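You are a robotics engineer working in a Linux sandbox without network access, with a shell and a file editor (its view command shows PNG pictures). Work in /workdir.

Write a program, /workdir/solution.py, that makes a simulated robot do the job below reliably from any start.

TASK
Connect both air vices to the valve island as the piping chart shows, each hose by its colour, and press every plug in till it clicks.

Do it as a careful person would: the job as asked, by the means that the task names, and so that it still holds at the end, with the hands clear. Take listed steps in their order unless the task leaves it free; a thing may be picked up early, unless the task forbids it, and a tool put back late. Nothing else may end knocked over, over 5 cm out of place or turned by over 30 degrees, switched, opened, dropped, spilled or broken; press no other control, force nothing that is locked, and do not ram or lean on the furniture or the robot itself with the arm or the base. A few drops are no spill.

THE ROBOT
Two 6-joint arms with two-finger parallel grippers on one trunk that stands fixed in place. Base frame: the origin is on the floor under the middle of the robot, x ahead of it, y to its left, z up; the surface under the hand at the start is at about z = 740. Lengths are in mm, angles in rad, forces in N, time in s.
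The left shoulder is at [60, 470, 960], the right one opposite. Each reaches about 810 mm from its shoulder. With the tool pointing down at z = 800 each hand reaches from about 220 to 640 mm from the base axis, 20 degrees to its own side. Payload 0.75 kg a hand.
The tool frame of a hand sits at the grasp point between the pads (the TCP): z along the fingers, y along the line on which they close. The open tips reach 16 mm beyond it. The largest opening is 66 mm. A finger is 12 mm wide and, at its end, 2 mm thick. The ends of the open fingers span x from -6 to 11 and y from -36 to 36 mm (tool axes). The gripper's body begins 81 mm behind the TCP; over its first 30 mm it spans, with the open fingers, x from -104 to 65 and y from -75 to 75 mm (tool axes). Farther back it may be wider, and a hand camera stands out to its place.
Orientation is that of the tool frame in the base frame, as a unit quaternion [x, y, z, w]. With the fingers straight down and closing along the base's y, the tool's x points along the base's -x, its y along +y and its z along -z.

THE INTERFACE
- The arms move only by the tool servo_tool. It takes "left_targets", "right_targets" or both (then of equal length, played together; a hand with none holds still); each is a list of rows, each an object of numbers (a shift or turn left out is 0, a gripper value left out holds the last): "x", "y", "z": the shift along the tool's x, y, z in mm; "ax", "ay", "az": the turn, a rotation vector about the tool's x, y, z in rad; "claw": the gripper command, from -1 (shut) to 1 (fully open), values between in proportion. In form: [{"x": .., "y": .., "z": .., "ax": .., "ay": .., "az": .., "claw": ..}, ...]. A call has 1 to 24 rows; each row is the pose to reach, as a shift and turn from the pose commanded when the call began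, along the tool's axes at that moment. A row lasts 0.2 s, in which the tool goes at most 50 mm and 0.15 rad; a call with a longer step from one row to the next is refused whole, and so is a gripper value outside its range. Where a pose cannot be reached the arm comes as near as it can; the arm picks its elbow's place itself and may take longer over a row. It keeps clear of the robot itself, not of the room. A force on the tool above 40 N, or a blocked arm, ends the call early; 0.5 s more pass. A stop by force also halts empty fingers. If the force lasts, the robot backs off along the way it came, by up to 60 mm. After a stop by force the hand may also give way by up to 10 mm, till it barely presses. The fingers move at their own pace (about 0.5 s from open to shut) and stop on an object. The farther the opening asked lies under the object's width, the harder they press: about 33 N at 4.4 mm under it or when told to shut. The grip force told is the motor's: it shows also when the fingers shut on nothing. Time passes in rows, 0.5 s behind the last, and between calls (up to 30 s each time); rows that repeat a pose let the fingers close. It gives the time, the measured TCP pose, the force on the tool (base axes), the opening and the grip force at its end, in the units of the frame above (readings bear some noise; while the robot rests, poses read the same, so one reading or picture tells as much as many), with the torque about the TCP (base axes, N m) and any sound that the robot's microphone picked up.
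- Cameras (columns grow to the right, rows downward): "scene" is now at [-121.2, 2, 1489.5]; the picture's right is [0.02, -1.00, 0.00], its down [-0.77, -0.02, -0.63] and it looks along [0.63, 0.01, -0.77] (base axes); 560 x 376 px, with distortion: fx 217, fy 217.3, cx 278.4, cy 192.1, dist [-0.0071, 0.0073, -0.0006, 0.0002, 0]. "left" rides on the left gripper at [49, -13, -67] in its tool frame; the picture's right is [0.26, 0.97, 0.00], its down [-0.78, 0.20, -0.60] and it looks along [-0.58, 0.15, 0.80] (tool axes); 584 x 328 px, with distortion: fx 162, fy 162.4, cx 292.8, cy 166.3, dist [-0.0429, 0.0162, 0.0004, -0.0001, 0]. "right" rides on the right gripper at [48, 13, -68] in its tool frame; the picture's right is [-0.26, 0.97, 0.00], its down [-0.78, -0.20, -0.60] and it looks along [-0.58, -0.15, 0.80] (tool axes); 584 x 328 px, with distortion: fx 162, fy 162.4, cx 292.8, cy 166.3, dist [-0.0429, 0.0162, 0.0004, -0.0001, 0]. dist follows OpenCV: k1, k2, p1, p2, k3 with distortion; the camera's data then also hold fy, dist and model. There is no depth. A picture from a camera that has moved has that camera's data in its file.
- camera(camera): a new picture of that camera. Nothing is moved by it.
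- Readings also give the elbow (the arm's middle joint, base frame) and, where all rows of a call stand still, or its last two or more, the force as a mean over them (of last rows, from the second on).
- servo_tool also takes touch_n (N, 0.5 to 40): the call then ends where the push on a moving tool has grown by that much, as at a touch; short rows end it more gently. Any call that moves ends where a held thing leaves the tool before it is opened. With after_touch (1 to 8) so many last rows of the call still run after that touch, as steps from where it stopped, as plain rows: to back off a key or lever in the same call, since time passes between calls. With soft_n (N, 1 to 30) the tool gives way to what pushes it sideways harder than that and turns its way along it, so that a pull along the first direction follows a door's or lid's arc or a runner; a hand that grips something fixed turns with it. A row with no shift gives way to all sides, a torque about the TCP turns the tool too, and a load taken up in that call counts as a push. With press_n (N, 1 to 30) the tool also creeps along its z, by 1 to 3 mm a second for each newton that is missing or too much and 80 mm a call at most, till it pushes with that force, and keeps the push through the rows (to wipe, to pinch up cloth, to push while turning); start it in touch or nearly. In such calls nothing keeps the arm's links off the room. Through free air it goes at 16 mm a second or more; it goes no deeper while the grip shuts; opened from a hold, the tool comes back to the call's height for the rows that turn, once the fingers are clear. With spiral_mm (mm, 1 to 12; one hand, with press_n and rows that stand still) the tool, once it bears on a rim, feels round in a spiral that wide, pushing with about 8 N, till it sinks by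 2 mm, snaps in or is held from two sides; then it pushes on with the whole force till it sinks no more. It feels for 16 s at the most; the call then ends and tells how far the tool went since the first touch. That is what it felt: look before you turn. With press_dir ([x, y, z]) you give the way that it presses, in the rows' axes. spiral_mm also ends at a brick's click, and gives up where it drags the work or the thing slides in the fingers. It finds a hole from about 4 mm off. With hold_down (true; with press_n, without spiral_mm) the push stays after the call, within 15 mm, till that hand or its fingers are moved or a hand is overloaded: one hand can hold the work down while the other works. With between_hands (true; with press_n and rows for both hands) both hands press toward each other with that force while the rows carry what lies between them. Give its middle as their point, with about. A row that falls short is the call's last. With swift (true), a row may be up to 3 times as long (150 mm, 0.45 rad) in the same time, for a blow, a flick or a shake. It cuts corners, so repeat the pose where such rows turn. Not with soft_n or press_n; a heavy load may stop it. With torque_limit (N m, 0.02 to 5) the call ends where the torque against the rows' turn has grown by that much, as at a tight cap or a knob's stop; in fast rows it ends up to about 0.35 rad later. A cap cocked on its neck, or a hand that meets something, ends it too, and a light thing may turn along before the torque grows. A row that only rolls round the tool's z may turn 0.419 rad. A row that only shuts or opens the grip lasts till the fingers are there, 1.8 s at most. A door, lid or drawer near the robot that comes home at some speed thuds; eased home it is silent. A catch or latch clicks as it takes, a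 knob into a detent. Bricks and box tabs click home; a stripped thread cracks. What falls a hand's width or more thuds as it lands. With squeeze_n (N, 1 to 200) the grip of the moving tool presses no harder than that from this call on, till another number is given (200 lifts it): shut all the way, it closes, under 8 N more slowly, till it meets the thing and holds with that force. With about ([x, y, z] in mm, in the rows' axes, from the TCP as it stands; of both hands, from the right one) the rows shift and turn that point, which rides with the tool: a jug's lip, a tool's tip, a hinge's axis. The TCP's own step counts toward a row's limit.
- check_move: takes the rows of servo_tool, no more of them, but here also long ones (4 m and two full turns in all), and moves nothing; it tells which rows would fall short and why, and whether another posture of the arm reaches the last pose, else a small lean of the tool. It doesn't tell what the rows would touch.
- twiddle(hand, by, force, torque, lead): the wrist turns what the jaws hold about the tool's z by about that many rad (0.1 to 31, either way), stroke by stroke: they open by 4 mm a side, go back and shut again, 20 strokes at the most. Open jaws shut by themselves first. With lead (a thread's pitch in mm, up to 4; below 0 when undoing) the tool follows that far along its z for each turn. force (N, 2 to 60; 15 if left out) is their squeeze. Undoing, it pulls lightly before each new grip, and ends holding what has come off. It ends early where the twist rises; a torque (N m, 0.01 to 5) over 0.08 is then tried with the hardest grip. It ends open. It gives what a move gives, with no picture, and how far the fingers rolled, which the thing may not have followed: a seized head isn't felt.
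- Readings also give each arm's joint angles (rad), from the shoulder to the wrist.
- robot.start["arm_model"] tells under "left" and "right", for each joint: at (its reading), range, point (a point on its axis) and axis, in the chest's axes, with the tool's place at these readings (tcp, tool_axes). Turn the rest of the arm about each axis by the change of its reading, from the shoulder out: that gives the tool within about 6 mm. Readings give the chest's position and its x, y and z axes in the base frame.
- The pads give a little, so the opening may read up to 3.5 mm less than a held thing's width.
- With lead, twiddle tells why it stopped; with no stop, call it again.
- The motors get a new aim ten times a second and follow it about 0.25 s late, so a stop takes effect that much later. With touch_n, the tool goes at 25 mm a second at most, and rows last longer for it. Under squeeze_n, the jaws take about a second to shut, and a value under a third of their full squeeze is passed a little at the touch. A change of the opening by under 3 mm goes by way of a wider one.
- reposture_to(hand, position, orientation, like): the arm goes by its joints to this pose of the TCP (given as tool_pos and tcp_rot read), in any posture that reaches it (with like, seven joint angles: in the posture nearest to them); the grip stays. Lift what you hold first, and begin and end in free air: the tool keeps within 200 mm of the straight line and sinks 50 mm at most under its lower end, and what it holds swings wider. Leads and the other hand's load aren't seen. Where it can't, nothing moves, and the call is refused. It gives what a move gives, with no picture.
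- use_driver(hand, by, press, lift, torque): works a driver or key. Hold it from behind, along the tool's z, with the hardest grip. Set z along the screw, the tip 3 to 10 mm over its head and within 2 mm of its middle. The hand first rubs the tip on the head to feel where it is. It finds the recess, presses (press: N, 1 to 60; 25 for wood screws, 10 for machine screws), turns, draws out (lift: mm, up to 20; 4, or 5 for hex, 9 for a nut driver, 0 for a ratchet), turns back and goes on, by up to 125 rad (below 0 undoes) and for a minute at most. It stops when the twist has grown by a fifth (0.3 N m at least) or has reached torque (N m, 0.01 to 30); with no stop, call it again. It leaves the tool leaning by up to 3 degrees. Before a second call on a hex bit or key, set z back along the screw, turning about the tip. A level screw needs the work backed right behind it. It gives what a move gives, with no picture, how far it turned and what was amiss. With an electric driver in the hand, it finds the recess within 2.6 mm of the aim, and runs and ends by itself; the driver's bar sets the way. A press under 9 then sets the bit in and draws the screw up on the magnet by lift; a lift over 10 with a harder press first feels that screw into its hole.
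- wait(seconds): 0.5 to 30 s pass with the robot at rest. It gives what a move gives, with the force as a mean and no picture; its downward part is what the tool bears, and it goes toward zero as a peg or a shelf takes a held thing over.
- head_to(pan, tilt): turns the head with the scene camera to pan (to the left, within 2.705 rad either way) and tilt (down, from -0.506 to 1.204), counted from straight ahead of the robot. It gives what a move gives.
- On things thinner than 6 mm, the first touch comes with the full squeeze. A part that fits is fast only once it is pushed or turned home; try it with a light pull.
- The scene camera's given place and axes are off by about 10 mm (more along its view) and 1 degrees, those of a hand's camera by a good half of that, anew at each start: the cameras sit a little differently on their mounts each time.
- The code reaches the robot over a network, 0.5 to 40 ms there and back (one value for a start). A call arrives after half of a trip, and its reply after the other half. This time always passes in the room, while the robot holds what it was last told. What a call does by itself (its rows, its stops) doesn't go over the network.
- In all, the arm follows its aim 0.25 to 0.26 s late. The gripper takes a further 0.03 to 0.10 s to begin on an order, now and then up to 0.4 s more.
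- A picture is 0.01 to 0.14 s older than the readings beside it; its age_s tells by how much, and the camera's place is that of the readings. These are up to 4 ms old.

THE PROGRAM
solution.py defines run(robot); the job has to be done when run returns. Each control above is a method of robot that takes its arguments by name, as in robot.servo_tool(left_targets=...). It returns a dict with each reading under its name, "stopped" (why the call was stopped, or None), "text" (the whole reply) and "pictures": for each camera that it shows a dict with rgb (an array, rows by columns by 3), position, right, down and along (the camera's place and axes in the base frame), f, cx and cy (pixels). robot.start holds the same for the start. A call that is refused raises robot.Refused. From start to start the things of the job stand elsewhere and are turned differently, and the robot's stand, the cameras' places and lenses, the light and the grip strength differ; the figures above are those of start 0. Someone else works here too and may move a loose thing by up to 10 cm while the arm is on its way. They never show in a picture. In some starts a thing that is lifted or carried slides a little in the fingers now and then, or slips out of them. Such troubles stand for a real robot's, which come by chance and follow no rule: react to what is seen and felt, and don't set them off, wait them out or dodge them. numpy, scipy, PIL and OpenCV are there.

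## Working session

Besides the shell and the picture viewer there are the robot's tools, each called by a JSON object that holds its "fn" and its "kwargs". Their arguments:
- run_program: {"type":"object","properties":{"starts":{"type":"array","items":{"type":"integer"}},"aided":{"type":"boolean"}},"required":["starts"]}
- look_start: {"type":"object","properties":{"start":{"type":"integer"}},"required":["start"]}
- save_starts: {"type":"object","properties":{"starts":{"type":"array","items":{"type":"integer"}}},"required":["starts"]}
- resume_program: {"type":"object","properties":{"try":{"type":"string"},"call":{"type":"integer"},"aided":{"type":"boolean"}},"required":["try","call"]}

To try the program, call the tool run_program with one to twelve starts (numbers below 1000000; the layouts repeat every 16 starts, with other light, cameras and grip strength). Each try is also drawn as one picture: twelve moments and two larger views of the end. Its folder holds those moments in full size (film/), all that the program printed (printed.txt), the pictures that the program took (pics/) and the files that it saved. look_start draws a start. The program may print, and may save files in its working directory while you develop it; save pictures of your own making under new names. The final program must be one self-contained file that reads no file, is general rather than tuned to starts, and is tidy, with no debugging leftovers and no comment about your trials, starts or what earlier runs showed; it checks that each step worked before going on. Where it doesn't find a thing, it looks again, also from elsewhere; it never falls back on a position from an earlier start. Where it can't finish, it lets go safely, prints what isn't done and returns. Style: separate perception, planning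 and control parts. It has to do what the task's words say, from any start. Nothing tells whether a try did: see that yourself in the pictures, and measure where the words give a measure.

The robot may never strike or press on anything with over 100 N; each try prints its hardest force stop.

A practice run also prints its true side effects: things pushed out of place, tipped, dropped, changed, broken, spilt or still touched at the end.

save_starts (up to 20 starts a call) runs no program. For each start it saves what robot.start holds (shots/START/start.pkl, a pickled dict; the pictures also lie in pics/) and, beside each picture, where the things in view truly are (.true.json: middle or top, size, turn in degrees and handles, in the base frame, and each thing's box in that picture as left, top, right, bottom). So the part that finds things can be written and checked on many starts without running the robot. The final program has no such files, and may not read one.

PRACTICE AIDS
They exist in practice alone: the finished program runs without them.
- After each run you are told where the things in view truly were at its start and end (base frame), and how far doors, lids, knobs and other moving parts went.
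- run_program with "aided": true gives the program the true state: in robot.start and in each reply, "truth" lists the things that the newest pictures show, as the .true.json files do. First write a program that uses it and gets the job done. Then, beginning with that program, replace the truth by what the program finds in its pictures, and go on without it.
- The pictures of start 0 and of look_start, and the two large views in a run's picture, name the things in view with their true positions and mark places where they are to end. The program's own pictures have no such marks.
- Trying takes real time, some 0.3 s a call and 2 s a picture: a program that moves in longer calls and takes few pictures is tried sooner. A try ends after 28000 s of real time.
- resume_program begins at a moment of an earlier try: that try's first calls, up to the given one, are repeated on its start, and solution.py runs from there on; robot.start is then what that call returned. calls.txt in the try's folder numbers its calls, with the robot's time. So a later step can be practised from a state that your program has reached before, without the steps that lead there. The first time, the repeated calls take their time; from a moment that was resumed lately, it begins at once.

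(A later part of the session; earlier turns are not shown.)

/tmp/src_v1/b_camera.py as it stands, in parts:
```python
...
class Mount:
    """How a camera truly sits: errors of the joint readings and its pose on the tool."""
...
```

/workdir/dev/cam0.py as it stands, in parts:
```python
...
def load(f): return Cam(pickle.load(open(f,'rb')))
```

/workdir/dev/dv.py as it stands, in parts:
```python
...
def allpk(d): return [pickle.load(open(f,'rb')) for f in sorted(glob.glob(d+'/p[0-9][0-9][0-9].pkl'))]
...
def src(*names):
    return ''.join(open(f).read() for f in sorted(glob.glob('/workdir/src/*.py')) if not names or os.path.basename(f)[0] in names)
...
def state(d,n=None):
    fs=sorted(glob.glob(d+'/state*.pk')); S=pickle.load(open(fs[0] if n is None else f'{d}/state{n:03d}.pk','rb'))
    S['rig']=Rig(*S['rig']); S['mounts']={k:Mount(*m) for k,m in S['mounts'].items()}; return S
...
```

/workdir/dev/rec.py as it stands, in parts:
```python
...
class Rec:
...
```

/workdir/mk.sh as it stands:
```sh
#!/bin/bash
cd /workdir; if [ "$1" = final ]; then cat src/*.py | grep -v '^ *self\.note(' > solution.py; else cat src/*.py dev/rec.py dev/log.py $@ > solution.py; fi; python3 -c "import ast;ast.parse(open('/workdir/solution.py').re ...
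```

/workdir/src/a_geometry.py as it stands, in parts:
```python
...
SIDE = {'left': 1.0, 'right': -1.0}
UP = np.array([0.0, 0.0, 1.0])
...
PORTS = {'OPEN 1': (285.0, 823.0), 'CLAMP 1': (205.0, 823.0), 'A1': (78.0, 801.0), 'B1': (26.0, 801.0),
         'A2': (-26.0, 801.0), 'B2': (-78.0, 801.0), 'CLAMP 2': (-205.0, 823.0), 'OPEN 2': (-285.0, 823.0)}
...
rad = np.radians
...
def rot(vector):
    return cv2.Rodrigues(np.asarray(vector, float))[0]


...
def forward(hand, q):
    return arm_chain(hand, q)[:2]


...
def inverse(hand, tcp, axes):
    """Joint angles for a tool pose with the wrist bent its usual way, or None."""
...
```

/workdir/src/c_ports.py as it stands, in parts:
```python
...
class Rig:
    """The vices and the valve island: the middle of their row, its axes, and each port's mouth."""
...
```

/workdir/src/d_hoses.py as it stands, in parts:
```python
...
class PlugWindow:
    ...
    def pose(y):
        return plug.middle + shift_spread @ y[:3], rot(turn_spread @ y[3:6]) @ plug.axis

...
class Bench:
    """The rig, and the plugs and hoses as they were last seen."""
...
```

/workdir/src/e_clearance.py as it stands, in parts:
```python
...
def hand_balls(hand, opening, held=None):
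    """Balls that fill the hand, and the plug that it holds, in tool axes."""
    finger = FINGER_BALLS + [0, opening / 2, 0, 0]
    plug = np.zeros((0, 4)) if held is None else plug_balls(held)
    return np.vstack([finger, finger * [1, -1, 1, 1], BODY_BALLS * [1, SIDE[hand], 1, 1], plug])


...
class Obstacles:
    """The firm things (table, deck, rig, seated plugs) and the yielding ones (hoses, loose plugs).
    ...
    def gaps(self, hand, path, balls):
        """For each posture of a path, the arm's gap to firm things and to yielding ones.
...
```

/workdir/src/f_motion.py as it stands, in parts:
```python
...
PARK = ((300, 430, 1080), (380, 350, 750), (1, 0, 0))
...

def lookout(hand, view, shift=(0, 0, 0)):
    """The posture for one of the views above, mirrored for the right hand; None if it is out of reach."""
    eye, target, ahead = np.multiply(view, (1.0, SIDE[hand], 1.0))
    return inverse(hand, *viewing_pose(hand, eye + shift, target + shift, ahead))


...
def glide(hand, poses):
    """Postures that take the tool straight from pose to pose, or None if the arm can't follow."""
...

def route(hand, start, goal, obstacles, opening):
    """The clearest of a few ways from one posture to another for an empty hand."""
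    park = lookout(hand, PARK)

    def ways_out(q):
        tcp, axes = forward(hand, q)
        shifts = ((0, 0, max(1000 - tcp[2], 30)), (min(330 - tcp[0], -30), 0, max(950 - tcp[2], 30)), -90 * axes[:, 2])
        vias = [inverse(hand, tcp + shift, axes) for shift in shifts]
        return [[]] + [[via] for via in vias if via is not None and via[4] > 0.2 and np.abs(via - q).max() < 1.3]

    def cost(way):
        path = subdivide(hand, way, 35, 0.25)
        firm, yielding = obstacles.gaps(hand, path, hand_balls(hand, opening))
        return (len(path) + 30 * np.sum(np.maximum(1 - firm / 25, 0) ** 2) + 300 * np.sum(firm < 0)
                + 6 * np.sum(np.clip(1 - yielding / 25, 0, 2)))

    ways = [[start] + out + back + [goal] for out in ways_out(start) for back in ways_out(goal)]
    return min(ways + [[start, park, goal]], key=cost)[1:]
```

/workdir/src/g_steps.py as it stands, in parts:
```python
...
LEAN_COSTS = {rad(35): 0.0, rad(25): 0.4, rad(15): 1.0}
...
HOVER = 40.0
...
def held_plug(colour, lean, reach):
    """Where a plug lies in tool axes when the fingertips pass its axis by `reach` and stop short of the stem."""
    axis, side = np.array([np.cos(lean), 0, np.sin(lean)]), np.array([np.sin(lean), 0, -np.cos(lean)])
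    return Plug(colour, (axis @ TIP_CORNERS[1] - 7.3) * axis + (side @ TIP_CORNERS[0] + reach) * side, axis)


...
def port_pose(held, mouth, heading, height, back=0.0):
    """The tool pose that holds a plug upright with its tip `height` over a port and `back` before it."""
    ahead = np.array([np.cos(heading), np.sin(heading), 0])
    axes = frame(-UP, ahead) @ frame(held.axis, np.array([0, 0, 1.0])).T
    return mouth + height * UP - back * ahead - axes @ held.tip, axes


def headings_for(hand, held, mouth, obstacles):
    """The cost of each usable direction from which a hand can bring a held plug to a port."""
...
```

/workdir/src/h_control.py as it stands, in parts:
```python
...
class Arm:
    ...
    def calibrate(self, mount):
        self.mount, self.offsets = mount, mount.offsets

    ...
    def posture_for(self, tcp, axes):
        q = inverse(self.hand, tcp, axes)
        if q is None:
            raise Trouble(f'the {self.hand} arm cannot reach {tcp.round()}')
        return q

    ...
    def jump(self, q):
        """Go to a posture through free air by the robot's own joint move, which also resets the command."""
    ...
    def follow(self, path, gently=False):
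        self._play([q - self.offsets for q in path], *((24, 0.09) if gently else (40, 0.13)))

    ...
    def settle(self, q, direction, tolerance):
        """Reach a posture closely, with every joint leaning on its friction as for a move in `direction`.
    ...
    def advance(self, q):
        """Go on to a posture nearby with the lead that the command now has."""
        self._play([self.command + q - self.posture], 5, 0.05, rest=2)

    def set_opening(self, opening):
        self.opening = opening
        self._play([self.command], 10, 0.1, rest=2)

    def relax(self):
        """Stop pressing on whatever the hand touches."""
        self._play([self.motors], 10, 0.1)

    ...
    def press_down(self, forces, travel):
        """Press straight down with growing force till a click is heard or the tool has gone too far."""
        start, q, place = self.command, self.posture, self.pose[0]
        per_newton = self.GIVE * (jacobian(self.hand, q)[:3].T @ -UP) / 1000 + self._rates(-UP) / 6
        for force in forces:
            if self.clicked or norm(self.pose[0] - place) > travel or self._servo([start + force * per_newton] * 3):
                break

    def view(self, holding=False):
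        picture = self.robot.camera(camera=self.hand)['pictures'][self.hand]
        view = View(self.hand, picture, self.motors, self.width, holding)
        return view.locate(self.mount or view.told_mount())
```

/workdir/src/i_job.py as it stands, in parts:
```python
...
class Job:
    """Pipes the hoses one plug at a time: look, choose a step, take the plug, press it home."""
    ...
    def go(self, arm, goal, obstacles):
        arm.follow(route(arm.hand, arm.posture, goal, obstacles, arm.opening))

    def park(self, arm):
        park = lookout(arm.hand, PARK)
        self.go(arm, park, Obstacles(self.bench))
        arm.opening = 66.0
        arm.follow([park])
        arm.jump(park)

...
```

View /workdir/v/a.png

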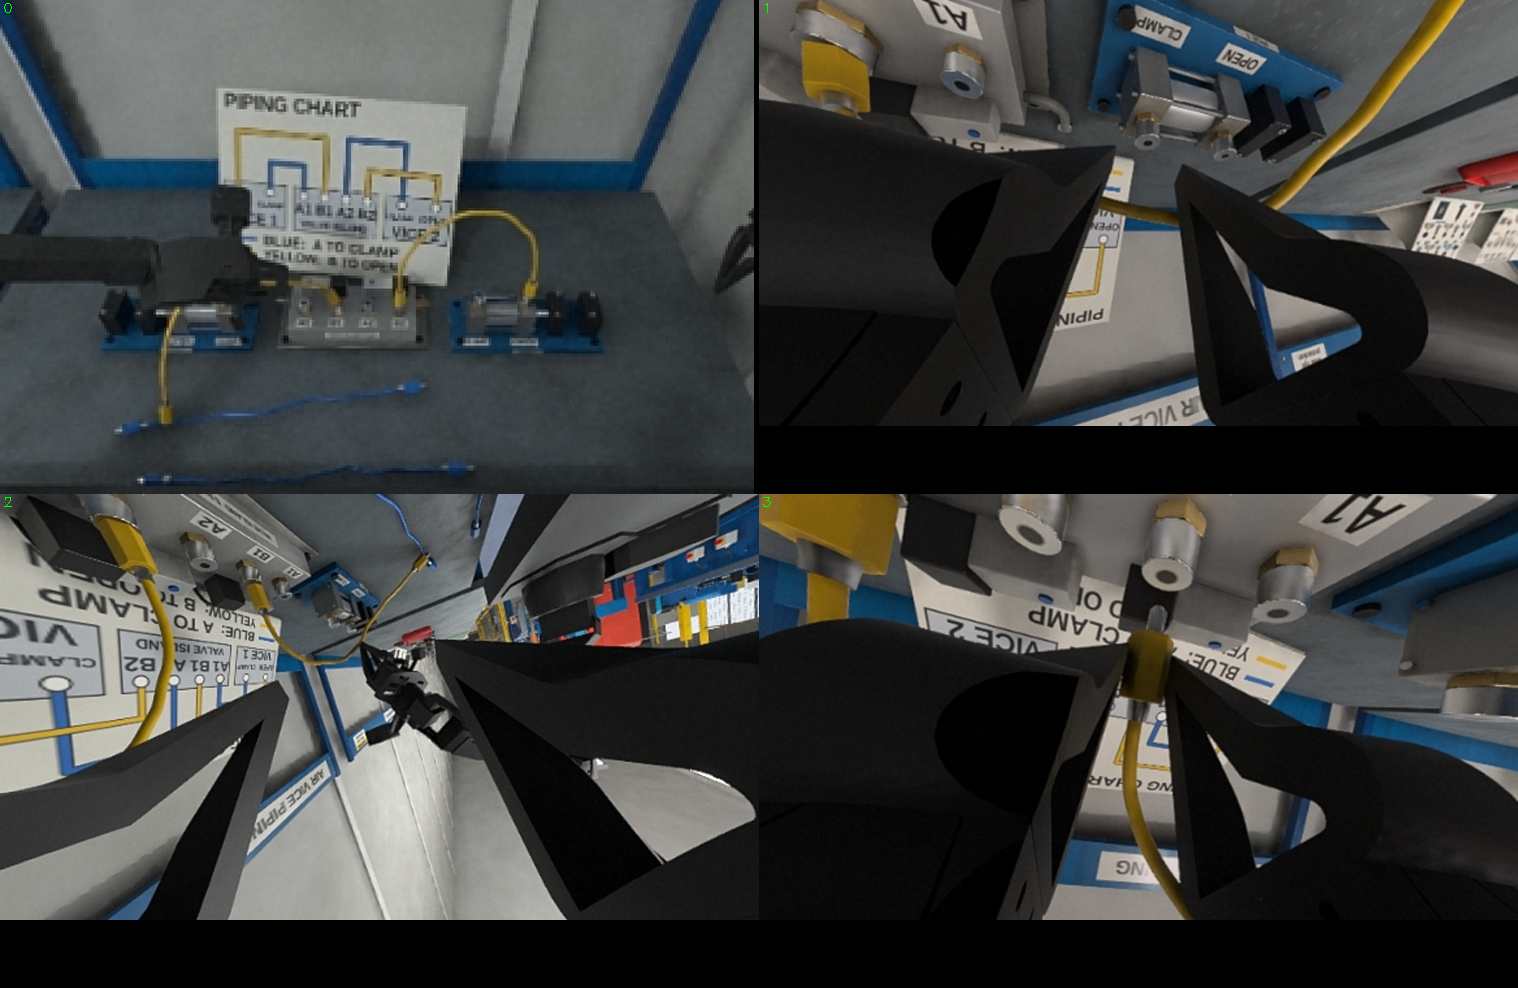

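```bash
cd /workdir && python3 - <<'E'
p='src/f_motion.py'; s=open(p).read()
s=s.replace('''def route(hand, start, goal''','''def rising_path(hand, q):
    """A path that takes the hand up above any hose, drooping it if the wrist needs that."""
    tcp, axes = forward(hand, q)
    droop = np.cross(axes[:, 2], -UP)
    paths = (glide(hand, [(tcp, axes), (np.r_[tcp[:2] - back * axes[:2, 2], max(tcp[2], ABOVE_HOSES)], rot(share * droop) @ axes)])
             for share in (0, 0.4, 0.8) for back in (50, 0))
    return next((path for path in paths if path is not None), [q])


def route(hand, start, goal''')
s=s.replace('''

def lookout(''','''ABOVE_HOSES = 985.0


def lookout(''')
open(p,'w').write(s)
p='src/i_job.py'; s=open(p).read()
s=s.replace('''        park = lookout(arm.hand, PARK)
        self.go(arm, park''','''        """Rise first, since a hose that was just moved may now stand beside the hand."""
        park = lookout(arm.hand, PARK)
        arm.follow(rising_path(arm.hand, arm.posture))
        self.go(arm, park''')
open(p,'w').write(s)
E
sed -n 15,24p src/f_motion.py
cat > dev/x6.py <<'E'
exec(open('/workdir/dev/dv.py').read()); exec(src('a','b','c','d','e','f','g'))
import collections
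C=collections.Counter()
for st in (0,6,9,11,15):
    m,A,P=pickle.load(open(f'/tmp/cal{st}.pk','rb'))[1:]; b=Bench(Rig(m,A,P),[],[])
    for hand in SIDE:
      for port in PORTS:
        for lean in LEAN_COSTS:
            held=held_plug(None,lean,9)
            for h in list(headings_for(hand,held,P[port],Obstacles(b,aimed_at=port)))[::3]:
                q=inverse(hand,*port_pose(held,P[port],h,HOVER,90)); r=rising_path(hand,q)
                if len(r)==1: print(st,hand,port,np.degrees([lean,h]),q); C['no']+=1
                else:
                    f=Obstacles(b).gaps(hand,r,hand_balls(hand,30))[0].min(); C[int(min(f,30)//10)]+=1
print(C)
E
python3 dev/x6.py | tail -20
```

```text
LOOKOUTS = (PARK, ((250, 290, 1030), (280, 270, 748), (1, 0, 0)), ((270, 60, 1040), (320, 40, 748), (1, 0, 0)),
            ((310, 180, 1080), (540, 160, 780), (1, 0, 0)))
MORE_LOOKOUTS = (((400, 380, 1110), (560, 300, 780), (1, 0, 0)), ((400, 100, 1130), (590, 40, 780), (1, 0, 0)),
                 ((310, 190, 1040), (300, 150, 748), (0.3, -1, 0)), ((250, 400, 1010), (270, 390, 748), (1, 0, 0)))
ABOVE_HOSES = 985.0


def lookout(hand, view, shift=(0, 0, 0)):
    """The posture for one of the views above, mirrored for the right hand; None if it is out of reach."""
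    eye, target, ahead = np.multiply(view, (1.0, SIDE[hand], 1.0))
11 right A2 [ 35. -45.] [ 1.11  1.11  0.64 -0.9   1.73  1.91]
Counter({3: 737, 'no': 1})
```

```bash
cd /workdir && cat > dev/r1.py <<'E'

def run(robot):
    robot=Rec(robot); job=Job(robot)
    S=pickle.load(open('/workdir/runs/014_start0/state105.pk','rb'))
    job.head=Mount(*S['mounts']['scene'])
    for h,a in job.arms.items(): a.calibrate(Mount(*S['mounts'][h]))
    rig=Rig(*S['rig']); job.bench=Bench(rig,[],[])
    a=job.arms['right']; a.jump(lookout('right',PARK)); a.opening=30
    held=held_plug('yellow',rad(35),9); mouth=rig.ports['B1']; hd=rad(15)
    def P(h,b=0): return a.posture_for(*port_pose(held,mouth,hd,h,b))
    def tz(tag):
        a.view(); print(tag,[t['centre'] for t in robot.truth if 'plug' in t['name'] and abs(t['centre'][1]-86)<5], robot.last['right_ft_force'],a.width,a.pose[0],a.clicked)
    a.follow([P(150,130),P(HOVER,90)])
    tcp,axes=port_pose(held,mouth,hd,-9)
    a.settle(a.posture_for(tcp-22*axes[:,2],axes),axes[:,2],1.0); tz('before')
    a.advance(a.posture_for(tcp,axes)); a.set_opening(0); tz('shut')
    a.clicked=False
    a.press_down((8,14,18,22,26),11); tz('pressed')
    a.relax(); tz('relaxed')
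    a.clicked=False
    for f in (-8,-14,-20,-26):
        a.press_down((f,),11); tz(f'pull{f}'); a.relax()
    a.press_down((8,14,18,22,26),11); tz('pressed')
E
./mk.sh dev/r1.py
```

```text
1904 solution.py
```

{"fn": "resume_program", "kwargs": {"try": "014_start0", "call": 312, "aided": true}}

```text
start 0: the program crashed; ended at 549 s after 21 calls; force stops 3, the hardest at 40 N; side effects: hose yellow b is still touched; picture: runs/016_start0/film.png
truly, at the start (base frame, mm): blue air hose middle [234.0, 114.0, 744.0]; blue hose plug middle [224.0, 327.0, 748.0], turned -145.0 degrees; blue hose plug middle [244.0, -98.0, 748.0], turned -124.0 degrees; yellow air hose middle [296.0, 41.0, 744.0]; yellow hose plug middle [313.0, 253.0, 748.0], turned 3.0 degrees; yellow hose plug middle [279.0, -171.0, 748.0], turned -163.0 degrees; blue air hose middle [343.0, 172.0, 744.0]; blue hose plug middle [304.0, 381.0, 748.0], turned -132.0 degrees; blue hose plug middle [382.0, -38.0, 748.0], turned -117.0 degrees; yellow air hose middle [418.0, -52.0, 744.0]; yellow hose plug middle [424.0, 161.0, 748.0], turned -150.0 degrees; yellow hose plug middle [412.0, -265.0, 748.0], turned -150.0 degrees; piping chart middle [730.0, 90.0, 873.0], turned -98.0 degrees
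truly, at the end (base frame, mm): blue air hose middle [234.0, 114.0, 744.0]; blue hose plug middle [224.0, 327.0, 748.0], turned -145.0 degrees; blue hose plug middle [244.0, -98.0, 748.0], turned -124.0 degrees; yellow air hose middle [438.0, 211.0, 845.0]; yellow hose plug middle [331.0, 358.0, 752.0], turned 49.0 degrees; yellow hose plug middle [510.0, 86.0, 813.0], turned 169.0 degrees; blue air hose middle [346.0, 172.0, 744.0]; blue hose plug middle [307.0, 382.0, 748.0], turned 138.0 degrees; blue hose plug middle [382.0, -38.0, 748.0], turned 127.0 degrees; yellow air hose middle [513.0, -118.0, 929.0]; yellow hose plug middle [509.0, -18.0, 814.0], turned 25.0 degrees; yellow hose plug middle [510.0, -225.0, 835.0], turned -175.0 degrees; piping chart middle [730.0, 90.0, 873.0], turned -98.0 degrees
before [[510.0, 86.0, 816.0]] [-11.3, -21.0, 5.1] 30.0 [486.8   80.83 837.15] False
shut [[510.0, 87.0, 816.0]] [-15.6, -26.9, 6.6] 16.3 [505.31  86.   825.09] False
    call 13 servo_tool ['right hand out of reach, approached as far as the arm can: row 1 (row 1: joint 2 at its end (1 is at the shoulder); short by 17.0 mm and 0.017 rad)']
    call 14 servo_tool ['stopped in row 2 (right hand): the force on the tool passed its limit at 40 N (the readings are from after the stop); the commanded pose is now the measured one']
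pressed [[510.0, 86.0, 813.0]] [-9.1, -16.5, 1.6] 14.9 [504.8   85.04 819.87] False
relaxed [[510.0, 86.0, 813.0]] [-7.6, -14.1, 2.4] 14.9 [504.79  85.04 819.88] False
pull-8 [[510.0, 86.0, 813.0]] [-7.9, -14.5, -9.2] 14.9 [504.81  84.98 820.01] False
Traceback (most recent call last):
  File "solution.py", line 1903, in run
    a.press_down((f,),11); tz(f'pull{f}'); a.relax()
    ~~~~~~~~~~~~^^^^^^^^^
  File "solution.py", line 1560, in press_down
    if self.clicked or norm(self.pose[0] - place) > travel or self._servo([start + force * per_newton] * 3):
                                                              ~~~~~~~~~~~^^^^^^^^^^^^^^^^^^^^^^^^^^^^^^^^^^
  File "solution.py", line 1494, in _servo
    stopped = self._call(self.robot.servo_tool, **{f'{self.hand}_targets': rows}, **options)
  File "solution.py", line 1482, in _call
    raise Trouble(f'a move of the {self.hand} arm was refused: {refusal}') from None
<run_path>.Trouble: a move of the right arm was refused: row 1 steps farther than a row can; nothing moved
```

```bash
cd /workdir && python3 - <<'E'
exec(open('/workdir/dev/dv.py').read()); exec(src('a','b','c','d','e','f','g'))
d='runs/016_start0'
for p in allpk(d): print(p['reading']['right_joint angles'],p['reading']['right_ft_force'],p['reading']['right_elbow'])
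S=state('runs/014_start0',105); b=Bench(S['rig'],[],[])
print({round(np.degrees(k)):round(v,1) for k,v in headings_for('right',held_plug(None,rad(35),9),b.rig.ports['B1'],Obstacles(b,aimed_at='B1')).items()})
E
./mk.sh
```

```text
[1.086, 1.068, 0.0, 0.834, -1.044, 0.789, 1.433] [-11.3, -21.0, 5.1] [195.9, -212.0, 1052.0]
[1.061, 1.164, 0.0, 0.682, -0.984, 0.792, 1.339] [-15.6, -26.9, 6.6] [206.1, -208.9, 1024.1]
[1.061, 1.159, 0.0, 0.719, -1.028, 0.766, 1.375] [-9.1, -16.5, 1.6] [206.1, -209.0, 1026.1]
[1.061, 1.159, 0.0, 0.719, -1.026, 0.766, 1.374] [-7.6, -14.1, 2.4] [206.1, -209.0, 1026.1]
[1.061, 1.159, 0.0, 0.717, -1.025, 0.768, 1.374] [-7.9, -14.5, -9.2] [206.0, -209.1, 1024.9]
{20: np.float64(1.7), 25: np.float64(2.1), 30: np.float64(2.8), 35: np.float64(3.4)}
1881 solution.py
```

View /workdir/runs/016_start0/film.png

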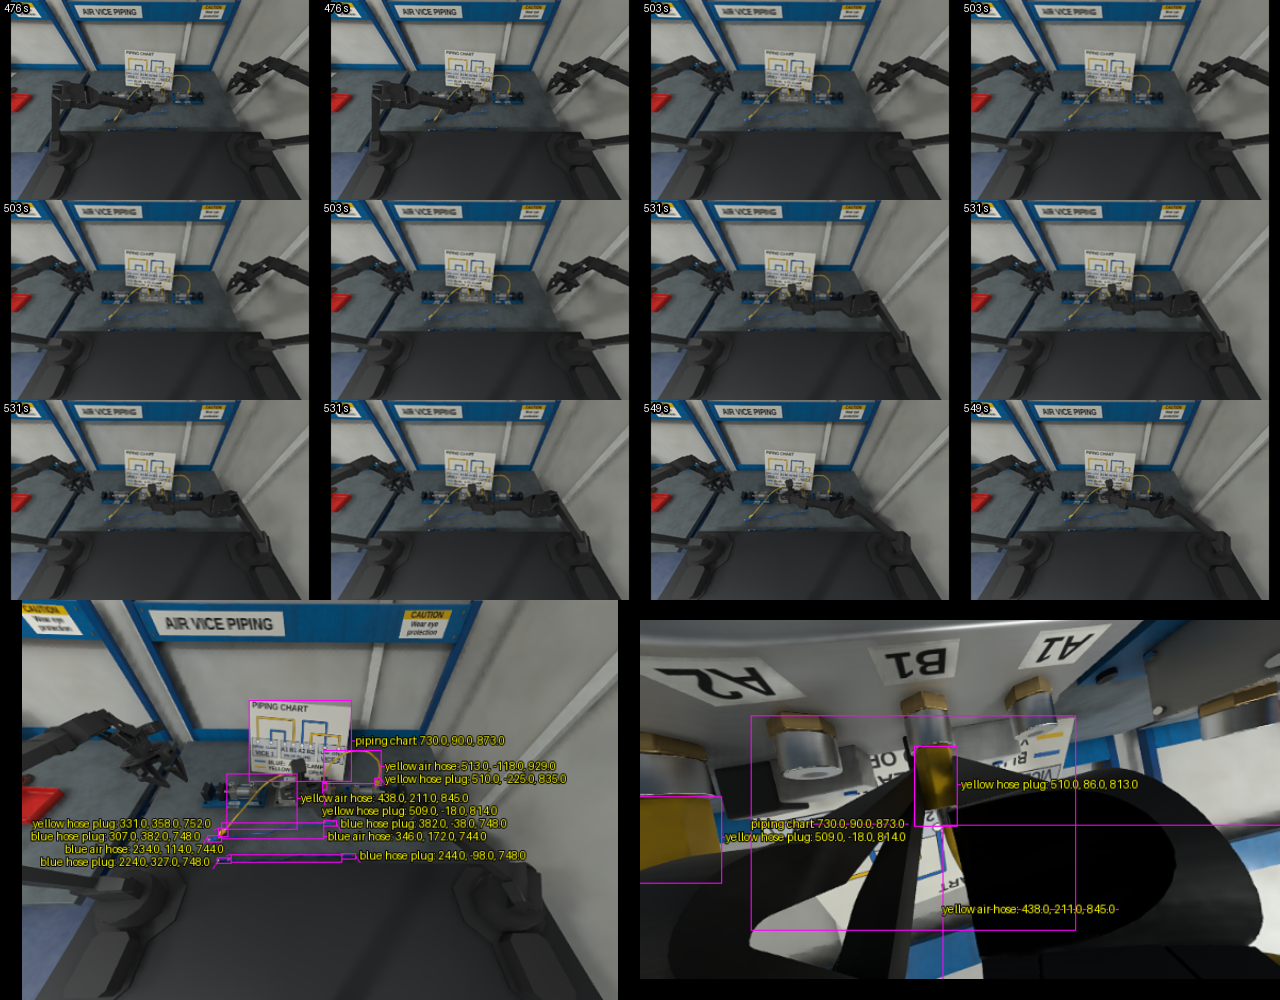

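{"fn": "run_program", "kwargs": {"starts": [3,4,5,7,8,10,11,12,13,14,15,1], "aided": true}}

```text
start 3: the program ran to its end; ended at 774 s after 450 calls; force stops 0; side effects: none; picture: runs/017_start3/film.png
truly, at the start (base frame, mm): blue air hose middle [249.0, 70.0, 744.0]; blue hose plug middle [266.0, 282.0, 748.0], turned 164.0 degrees; blue hose plug middle [212.0, -139.0, 748.0], turned -7.0 degrees; yellow air hose middle [273.0, -1.0, 744.0]; yellow hose plug middle [310.0, 209.0, 748.0], turned 180.0 degrees; yellow hose plug middle [239.0, -212.0, 748.0], turned 175.0 degrees; blue air hose middle [423.0, 57.0, 745.0]; blue hose plug middle [427.0, 269.0, 748.0], turned 177.0 degrees; blue hose plug middle [379.0, -149.0, 749.0], turned -108.0 degrees; yellow air hose middle [391.0, 8.0, 744.0]; yellow hose plug middle [387.0, 220.0, 748.0], turned 87.0 degrees; yellow hose plug middle [400.0, -205.0, 748.0], turned 169.0 degrees
truly, at the end (base frame, mm): blue air hose middle [503.0, 137.0, 935.0]; blue hose plug middle [510.0, 215.0, 836.0], turned -8.0 degrees; blue hose plug middle [509.0, 88.0, 813.0], turned 120.0 degrees; yellow air hose middle [518.0, 158.0, 918.0]; yellow hose plug middle [510.0, 295.0, 836.0], turned -57.0 degrees; yellow hose plug middle [511.0, 36.0, 813.0], turned 161.0 degrees; blue air hose middle [516.0, -104.0, 931.0]; blue hose plug middle [510.0, -16.0, 813.0], turned 27.0 degrees; blue hose plug middle [510.0, -195.0, 835.0], turned -177.0 degrees; yellow air hose middle [517.0, -167.0, 929.0]; yellow hose plug middle [510.0, -68.0, 813.0], turned -25.0 degrees; yellow hose plug middle [510.0, -275.0, 835.0], turned -124.0 degrees
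4.] tilt 1 match 0.74 w 17.2
[376 p115 t648] mouth shift [-0.83 -0.06 -0.51] at [514.27 208.11 822.49]
[379 p115 t654] over tip-mouth(fwd,left,up) [-0.13 -0.25  5.65] tilt 0 w 17.2
    call 380 servo_tool ['heard: snap']
[380 p115 t666] felt tip-mouth(fwd,left,up) [  2.78   0.13 -10.81] tilt 4 w 16.9 F [0.6, 0.1, -1.5] click True the left tool went since the first touch: [-0.4, 0.0, -8.0] stopped in row 4 (left hand): it sank and bears again, or is held from two 
[380 p115 t666] pressed tip-mouth(fwd,left,up) [  2.78   0.13 -10.81] tilt 4 w 16.9 F [0.6, 0.1, -1.5] click True the left tool went since the first touch: [-0.4, 0.0, -8.0] stopped in row 4 (left hand): it sank and bears again, or is held from two 
A blue plug has clicked into CLAMP 1.
[406 p124 t696] look views 9 seated [0.89, 0.8, 0.78, 0.91, 0.87, 0.92, 0.87] b0.74 CLAMP 1 [340 -19 756]49 | b0.75 CLAMP 2 A2 | y0.69 OPEN 1 B1 | y0.67 B2 OPEN 2
[406 p124 t696] step blue [340. -19. 756.] -> A1 left lean 25 side [-0.66 -0.12  0.75] w 34.0 reach 11.0 heading 0 cost 2.9
[408 p125 t706] aim [340.04 -19.04 757.2 ] tilt 49 ax [-0.68 -0.33 -0.65] true[338. -14. 757.] tilt 50 match 0.84 rev 0.67
[411 p126 t709] aim [339.61 -19.24 758.29] tilt 49 ax [-0.68 -0.33 -0.65] true[338. -14. 757.] tilt 50 match 0.84 rev 0.69
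[413 p126 t714] down err(tool) [0.28 0.59 0.46] dz -0.6 reach 11.0 lean 25 w 34.1
[414 p126 t715] shut held [4.08 0.   7.29] lean 24.8 y 0.00 w 17.2
[418 p127 t723] hold held [ 2.58 -0.    8.85] lean 24.8 y 0.00 world [514.52  81.77 853.1 ] tilt 0 true[511.  89. 854.] tilt 1 match 0.75 w 17.2
[420 p128 t725] hold held [ 2.   -0.   10.04] lean 24.8 y 0.00 world [514.91  80.69 839.07] tilt 0 true[510.  88. 840.] tilt 1 match 0.75 w 17.2
[420 p128 t725] mouth shift [-0.98 -0.67 -0.64] at [512.59  80.72 800.36]
[421 p128 t727] over tip-mouth(fwd,left,up) [-0.07 -0.51  5.98] tilt 0 w 17.2
[422 p128 t740] felt tip-mouth(fwd,left,up) [ 1.83 -0.03 -9.61] tilt 3 w 17.2 F [2.0, -2.3, -1.4] click False the left tool went since the first touch: [-1.6, 0.6, -6.8] stopped in row 4 (left hand): it sank and bears again, or is held from two 
    call 424 servo_tool ['heard: snap']
[424 p128 t742] pressed tip-mouth(fwd,left,up) [  2.03  -0.15 -10.77] tilt 3 w 17.2 F [0.7, 1.3, 17.5] click True 
A blue plug has clicked into A1.
[450 p137 t774] look views 9 seated [0.88, 0.83, 0.86, 0.9, 0.91, 0.88, 0.92, 0.87] b0.73 CLAMP 1 A1 | b0.74 A2 CLAMP 2 | y0.61 B1 OPEN 1 | y0.66 B2 OPEN 2
All four hoses are connected.

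start 4: the program ran to its end; ended at 1563 s after 1048 calls; force stops 0; side effects: none; picture: runs/017_start4/film.png
truly, at the start (base frame, mm): blue air hose middle [297.0, 192.0, 744.0]; blue hose plug middle [300.0, 405.0, 748.0], turned -153.0 degrees; blue hose plug middle [292.0, -21.0, 748.0], turned -131.0 degrees; yellow air hose middle [259.0, 105.0, 744.0]; yellow hose plug middle [274.0, 317.0, 748.0], turned 163.0 degrees; yellow hose plug middle [234.0, -107.0, 748.0], turned 165.0 degrees; blue air hose middle [334.0, 56.0, 744.0]; blue hose plug middle [360.0, 267.0, 748.0], turned -155.0 degrees; blue hose plug middle [307.0, -156.0, 748.0], turned -133.0 degrees; yellow air hose middle [414.0, 95.0, 744.0]; yellow hose plug middle [401.0, 307.0, 748.0], turned -145.0 degrees; yellow hose plug middle [427.0, -118.0, 748.0], turned -144.0 degrees; piping chart middle [712.0, 179.0, 873.0], turned -87.0 degrees
truly, at the end (base frame, mm): blue air hose middle [504.0, 237.0, 934.0]; blue hose plug middle [510.0, 315.0, 836.0], turned -5.0 degrees; blue hose plug middle [509.0, 188.0, 813.0], turned 92.0 degrees; yellow air hose middle [513.0, -72.0, 928.0]; yellow hose plug middle [510.0, 32.0, 813.0], turned 9.0 degrees; yellow hose plug middle [511.0, -175.0, 837.0], turned 88.0 degrees; blue air hose middle [519.0, -12.0, 931.0]; blue hose plug middle [510.0, 84.0, 814.0], turned -19.0 degrees; blue hose plug middle [510.0, -95.0, 835.0], turned 103.0 degrees; yellow air hose middle [519.0, 259.0, 919.0]; yellow hose plug middle [510.0, 395.0, 835.0], turned -59.0 degrees; yellow hose plug middle [510.0, 136.0, 814.0], turned -150.0 degrees
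w 16.8
    call 969 servo_tool ['heard: snap']
[969 p300 t1454] felt tip-mouth(fwd,left,up) [  0.19  -0.61 -11.2 ] tilt 1 w 16.5 F [-5.2, 8.5, 0.8] click True the left tool went since the first touch: [0.2, 0.0, -6.7] stopped in row 4 (left hand): it sank and bears again, or is held from two 
[969 p300 t1454] pressed tip-mouth(fwd,left,up) [  0.19  -0.61 -11.2 ] tilt 1 w 16.5 F [-5.2, 8.5, 0.8] click True the left tool went since the first touch: [0.2, 0.0, -6.7] stopped in row 4 (left hand): it sank and bears again, or is held from two 
A yellow plug has clicked into B2.
[995 p309 t1485] look views 9 seated [0.87, 0.89, 0.88, 0.85, 0.9, 0.89, 0.89] b0.70 A2 CLAMP 2 | y0.73 B2 [ 284 -144  756]46 | y0.58 B1 OPEN 1
[995 p309 t1485] step yellow [ 284. -144.  756.] -> OPEN 2 right lean 35 side [-0.69 -0.12  0.72] w 34.0 reach 11.0 heading 0 cost 0.4
[997 p310 t1493] aim [ 284.99 -143.83  756.31] tilt 46 ax [-0.69 -0.21 -0.69] true[ 285. -143.  757.] tilt 48 match 0.77 rev 0.63
[1001 p311 t1500] aim [ 284.78 -143.34  757.23] tilt 46 ax [-0.69 -0.21 -0.69] true[ 285. -143.  757.] tilt 48 match 0.81 rev 0.65
[1004 p311 t1506] down err(tool) [ 3.3  -1.7   1.69] dz -2.1 reach 11.0 lean 35 w 34.0
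[1005 p311 t1508] shut held [1.17 0.   7.18] lean 35.2 y 0.00 w 17.0
[1010 p312 t1517] hold held [-0.11  0.    8.27] lean 35.2 y 0.00 world [ 511.59 -175.15  876.53] tilt 0 true[ 511. -175.  876.] tilt 3 match 0.79 w 16.0
[1012 p313 t1519] hold held [0.05 0.   8.07] lean 35.2 y 0.00 world [ 508.91 -174.83  860.56] tilt 0 true[ 508. -175.  860.] tilt 3 match 0.79 w 16.0
[1012 p313 t1519] mouth shift [ 0.78 -0.04  0.19] at [ 511.23 -175.3   823.19]
[1013 p313 t1521] over tip-mouth(fwd,left,up) [0.43 0.06 6.04] tilt 0 w 16.0
    call 1014 servo_tool ['heard: snap']
[1014 p313 t1534] felt tip-mouth(fwd,left,up) [ 1.37  0.13 -9.15] tilt 1 w 15.0 F [-1.3, 1.4, 2.5] click True the right tool went since the first touch: [-0.1, -0.1, -4.8] stopped in row 4 (right hand): it sank and bears again, or is held from two
[1014 p313 t1534] pressed tip-mouth(fwd,left,up) [ 1.37  0.13 -9.15] tilt 1 w 15.0 F [-1.3, 1.4, 2.5] click True the right tool went since the first touch: [-0.1, -0.1, -4.8] stopped in row 4 (right hand): it sank and bears again, or is held from two
A yellow plug has clicked into OPEN 2.
[1040 p322 t1563] look views 9 seated [0.86, 0.91, 0.88, 0.85, 0.9, 0.89, 0.89, 0.9] b0.53 A1 CLAMP 1 | b0.65 CLAMP 2 A2 | y0.59 B1 OPEN 1 | y0.74 B2 OPEN 2
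All four hoses are connected.

start 5: the program ran to its end; ended at 1092 s after 612 calls; force stops 0; side effects: none; picture: runs/017_start5/film.png
truly, at the start (base frame, mm): blue air hose middle [223.0, 19.0, 744.0]; blue hose plug middle [222.0, 232.0, 748.0], turned -148.0 degrees; blue hose plug middle [224.0, -194.0, 748.0], turned -126.0 degrees; yellow air hose middle [330.0, -56.0, 744.0]; yellow hose plug middle [316.0, 157.0, 748.0], turned -145.0 degrees; yellow hose plug middle [344.0, -269.0, 748.0], turned -144.0 degrees; blue air hose middle [357.0, 76.0, 744.0]; blue hose plug middle [342.0, 288.0, 748.0], turned -144.0 degrees; blue hose plug middle [372.0, -137.0, 748.0], turned -122.0 degrees; yellow air hose middle [414.0, 3.0, 744.0]; yellow hose plug middle [425.0, 216.0, 748.0], turned -152.0 degrees; yellow hose plug middle [403.0, -210.0, 748.0], turned -151.0 degrees
truly, at the end (base frame, mm): blue air hose middle [512.0, -101.0, 931.0]; blue hose plug middle [510.0, -16.0, 813.0], turned 88.0 degrees; blue hose plug middle [510.0, -195.0, 835.0], turned -179.0 degrees; yellow air hose middle [511.0, 158.0, 919.0]; yellow hose plug middle [510.0, 295.0, 835.0], turned -55.0 degrees; yellow hose plug middle [510.0, 36.0, 813.0], turned -161.0 degrees; blue air hose middle [516.0, 134.0, 935.0]; blue hose plug middle [510.0, 215.0, 836.0], turned -61.0 degrees; blue hose plug middle [510.0, 87.0, 814.0], turned -150.0 degrees; yellow air hose middle [514.0, -167.0, 929.0]; yellow hose plug middle [510.0, -68.0, 813.0], turned -38.0 degrees; yellow hose plug middle [510.0, -275.0, 835.0], turned -121.0 degrees
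79 w 17.2
[531 p151 t954] mouth shift [ 0.46 -0.17  0.17] at [ 514.86 -189.24  823.17]
[536 p151 t965] over tip-mouth(fwd,left,up) [0.14 0.38 5.81] tilt 0 w 17.2
    call 537 servo_tool ['heard: snap']
[537 p151 t976] felt tip-mouth(fwd,left,up) [  1.45  -0.09 -11.59] tilt 2 w 17.2 F [-1.9, 1.6, 0.6] click True the right tool went since the first touch: [-0.1, -0.4, -6.2] stopped in row 4 (right hand): it sank and bears again, or is held from two
[537 p151 t976] pressed tip-mouth(fwd,left,up) [  1.45  -0.09 -11.59] tilt 2 w 17.2 F [-1.9, 1.6, 0.6] click True the right tool went since the first touch: [-0.1, -0.4, -6.2] stopped in row 4 (right hand): it sank and bears again, or is held from two
A blue plug has clicked into CLAMP 2.
[563 p160 t1006] look views 9 seated [0.88, 0.79, 0.9, 0.88, 0.88, 0.89, 0.88] b0.75 [365  39 758]43 CLAMP 2 | b0.59 CLAMP 1 A1 | y0.68 OPEN 1 B1 | y0.67 B2 OPEN 2
[563 p160 t1006] step blue [365.  39. 758.] -> A2 left lean 35 side [-0.72  0.21  0.66] w 34.0 reach 11.0 heading 0 cost 2.6
[565 p161 t1017] aim [365.54  39.05 758.64] tilt 43 ax [-0.55  0.41 -0.73] true[364.  34. 758.] tilt 43 match 0.86 rev 0.67
[568 p162 t1022] aim [365.52  39.23 758.85] tilt 44 ax [-0.55  0.41 -0.72] true[364.  34. 758.] tilt 43 match 0.83 rev 0.67
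[570 p162 t1026] down err(tool) [0.2  1.22 0.59] dz -0.4 reach 11.0 lean 35 w 34.1
[571 p162 t1027] shut held [ 4.74 -0.    7.89] lean 35.1 y -0.00 w 16.3
[575 p163 t1035] hold held [ 1.13 -0.   12.17] lean 35.1 y -0.00 world [518.5   -8.56 852.37] tilt 0 true[512. -14. 853.] tilt 2 match 0.78 w 16.1
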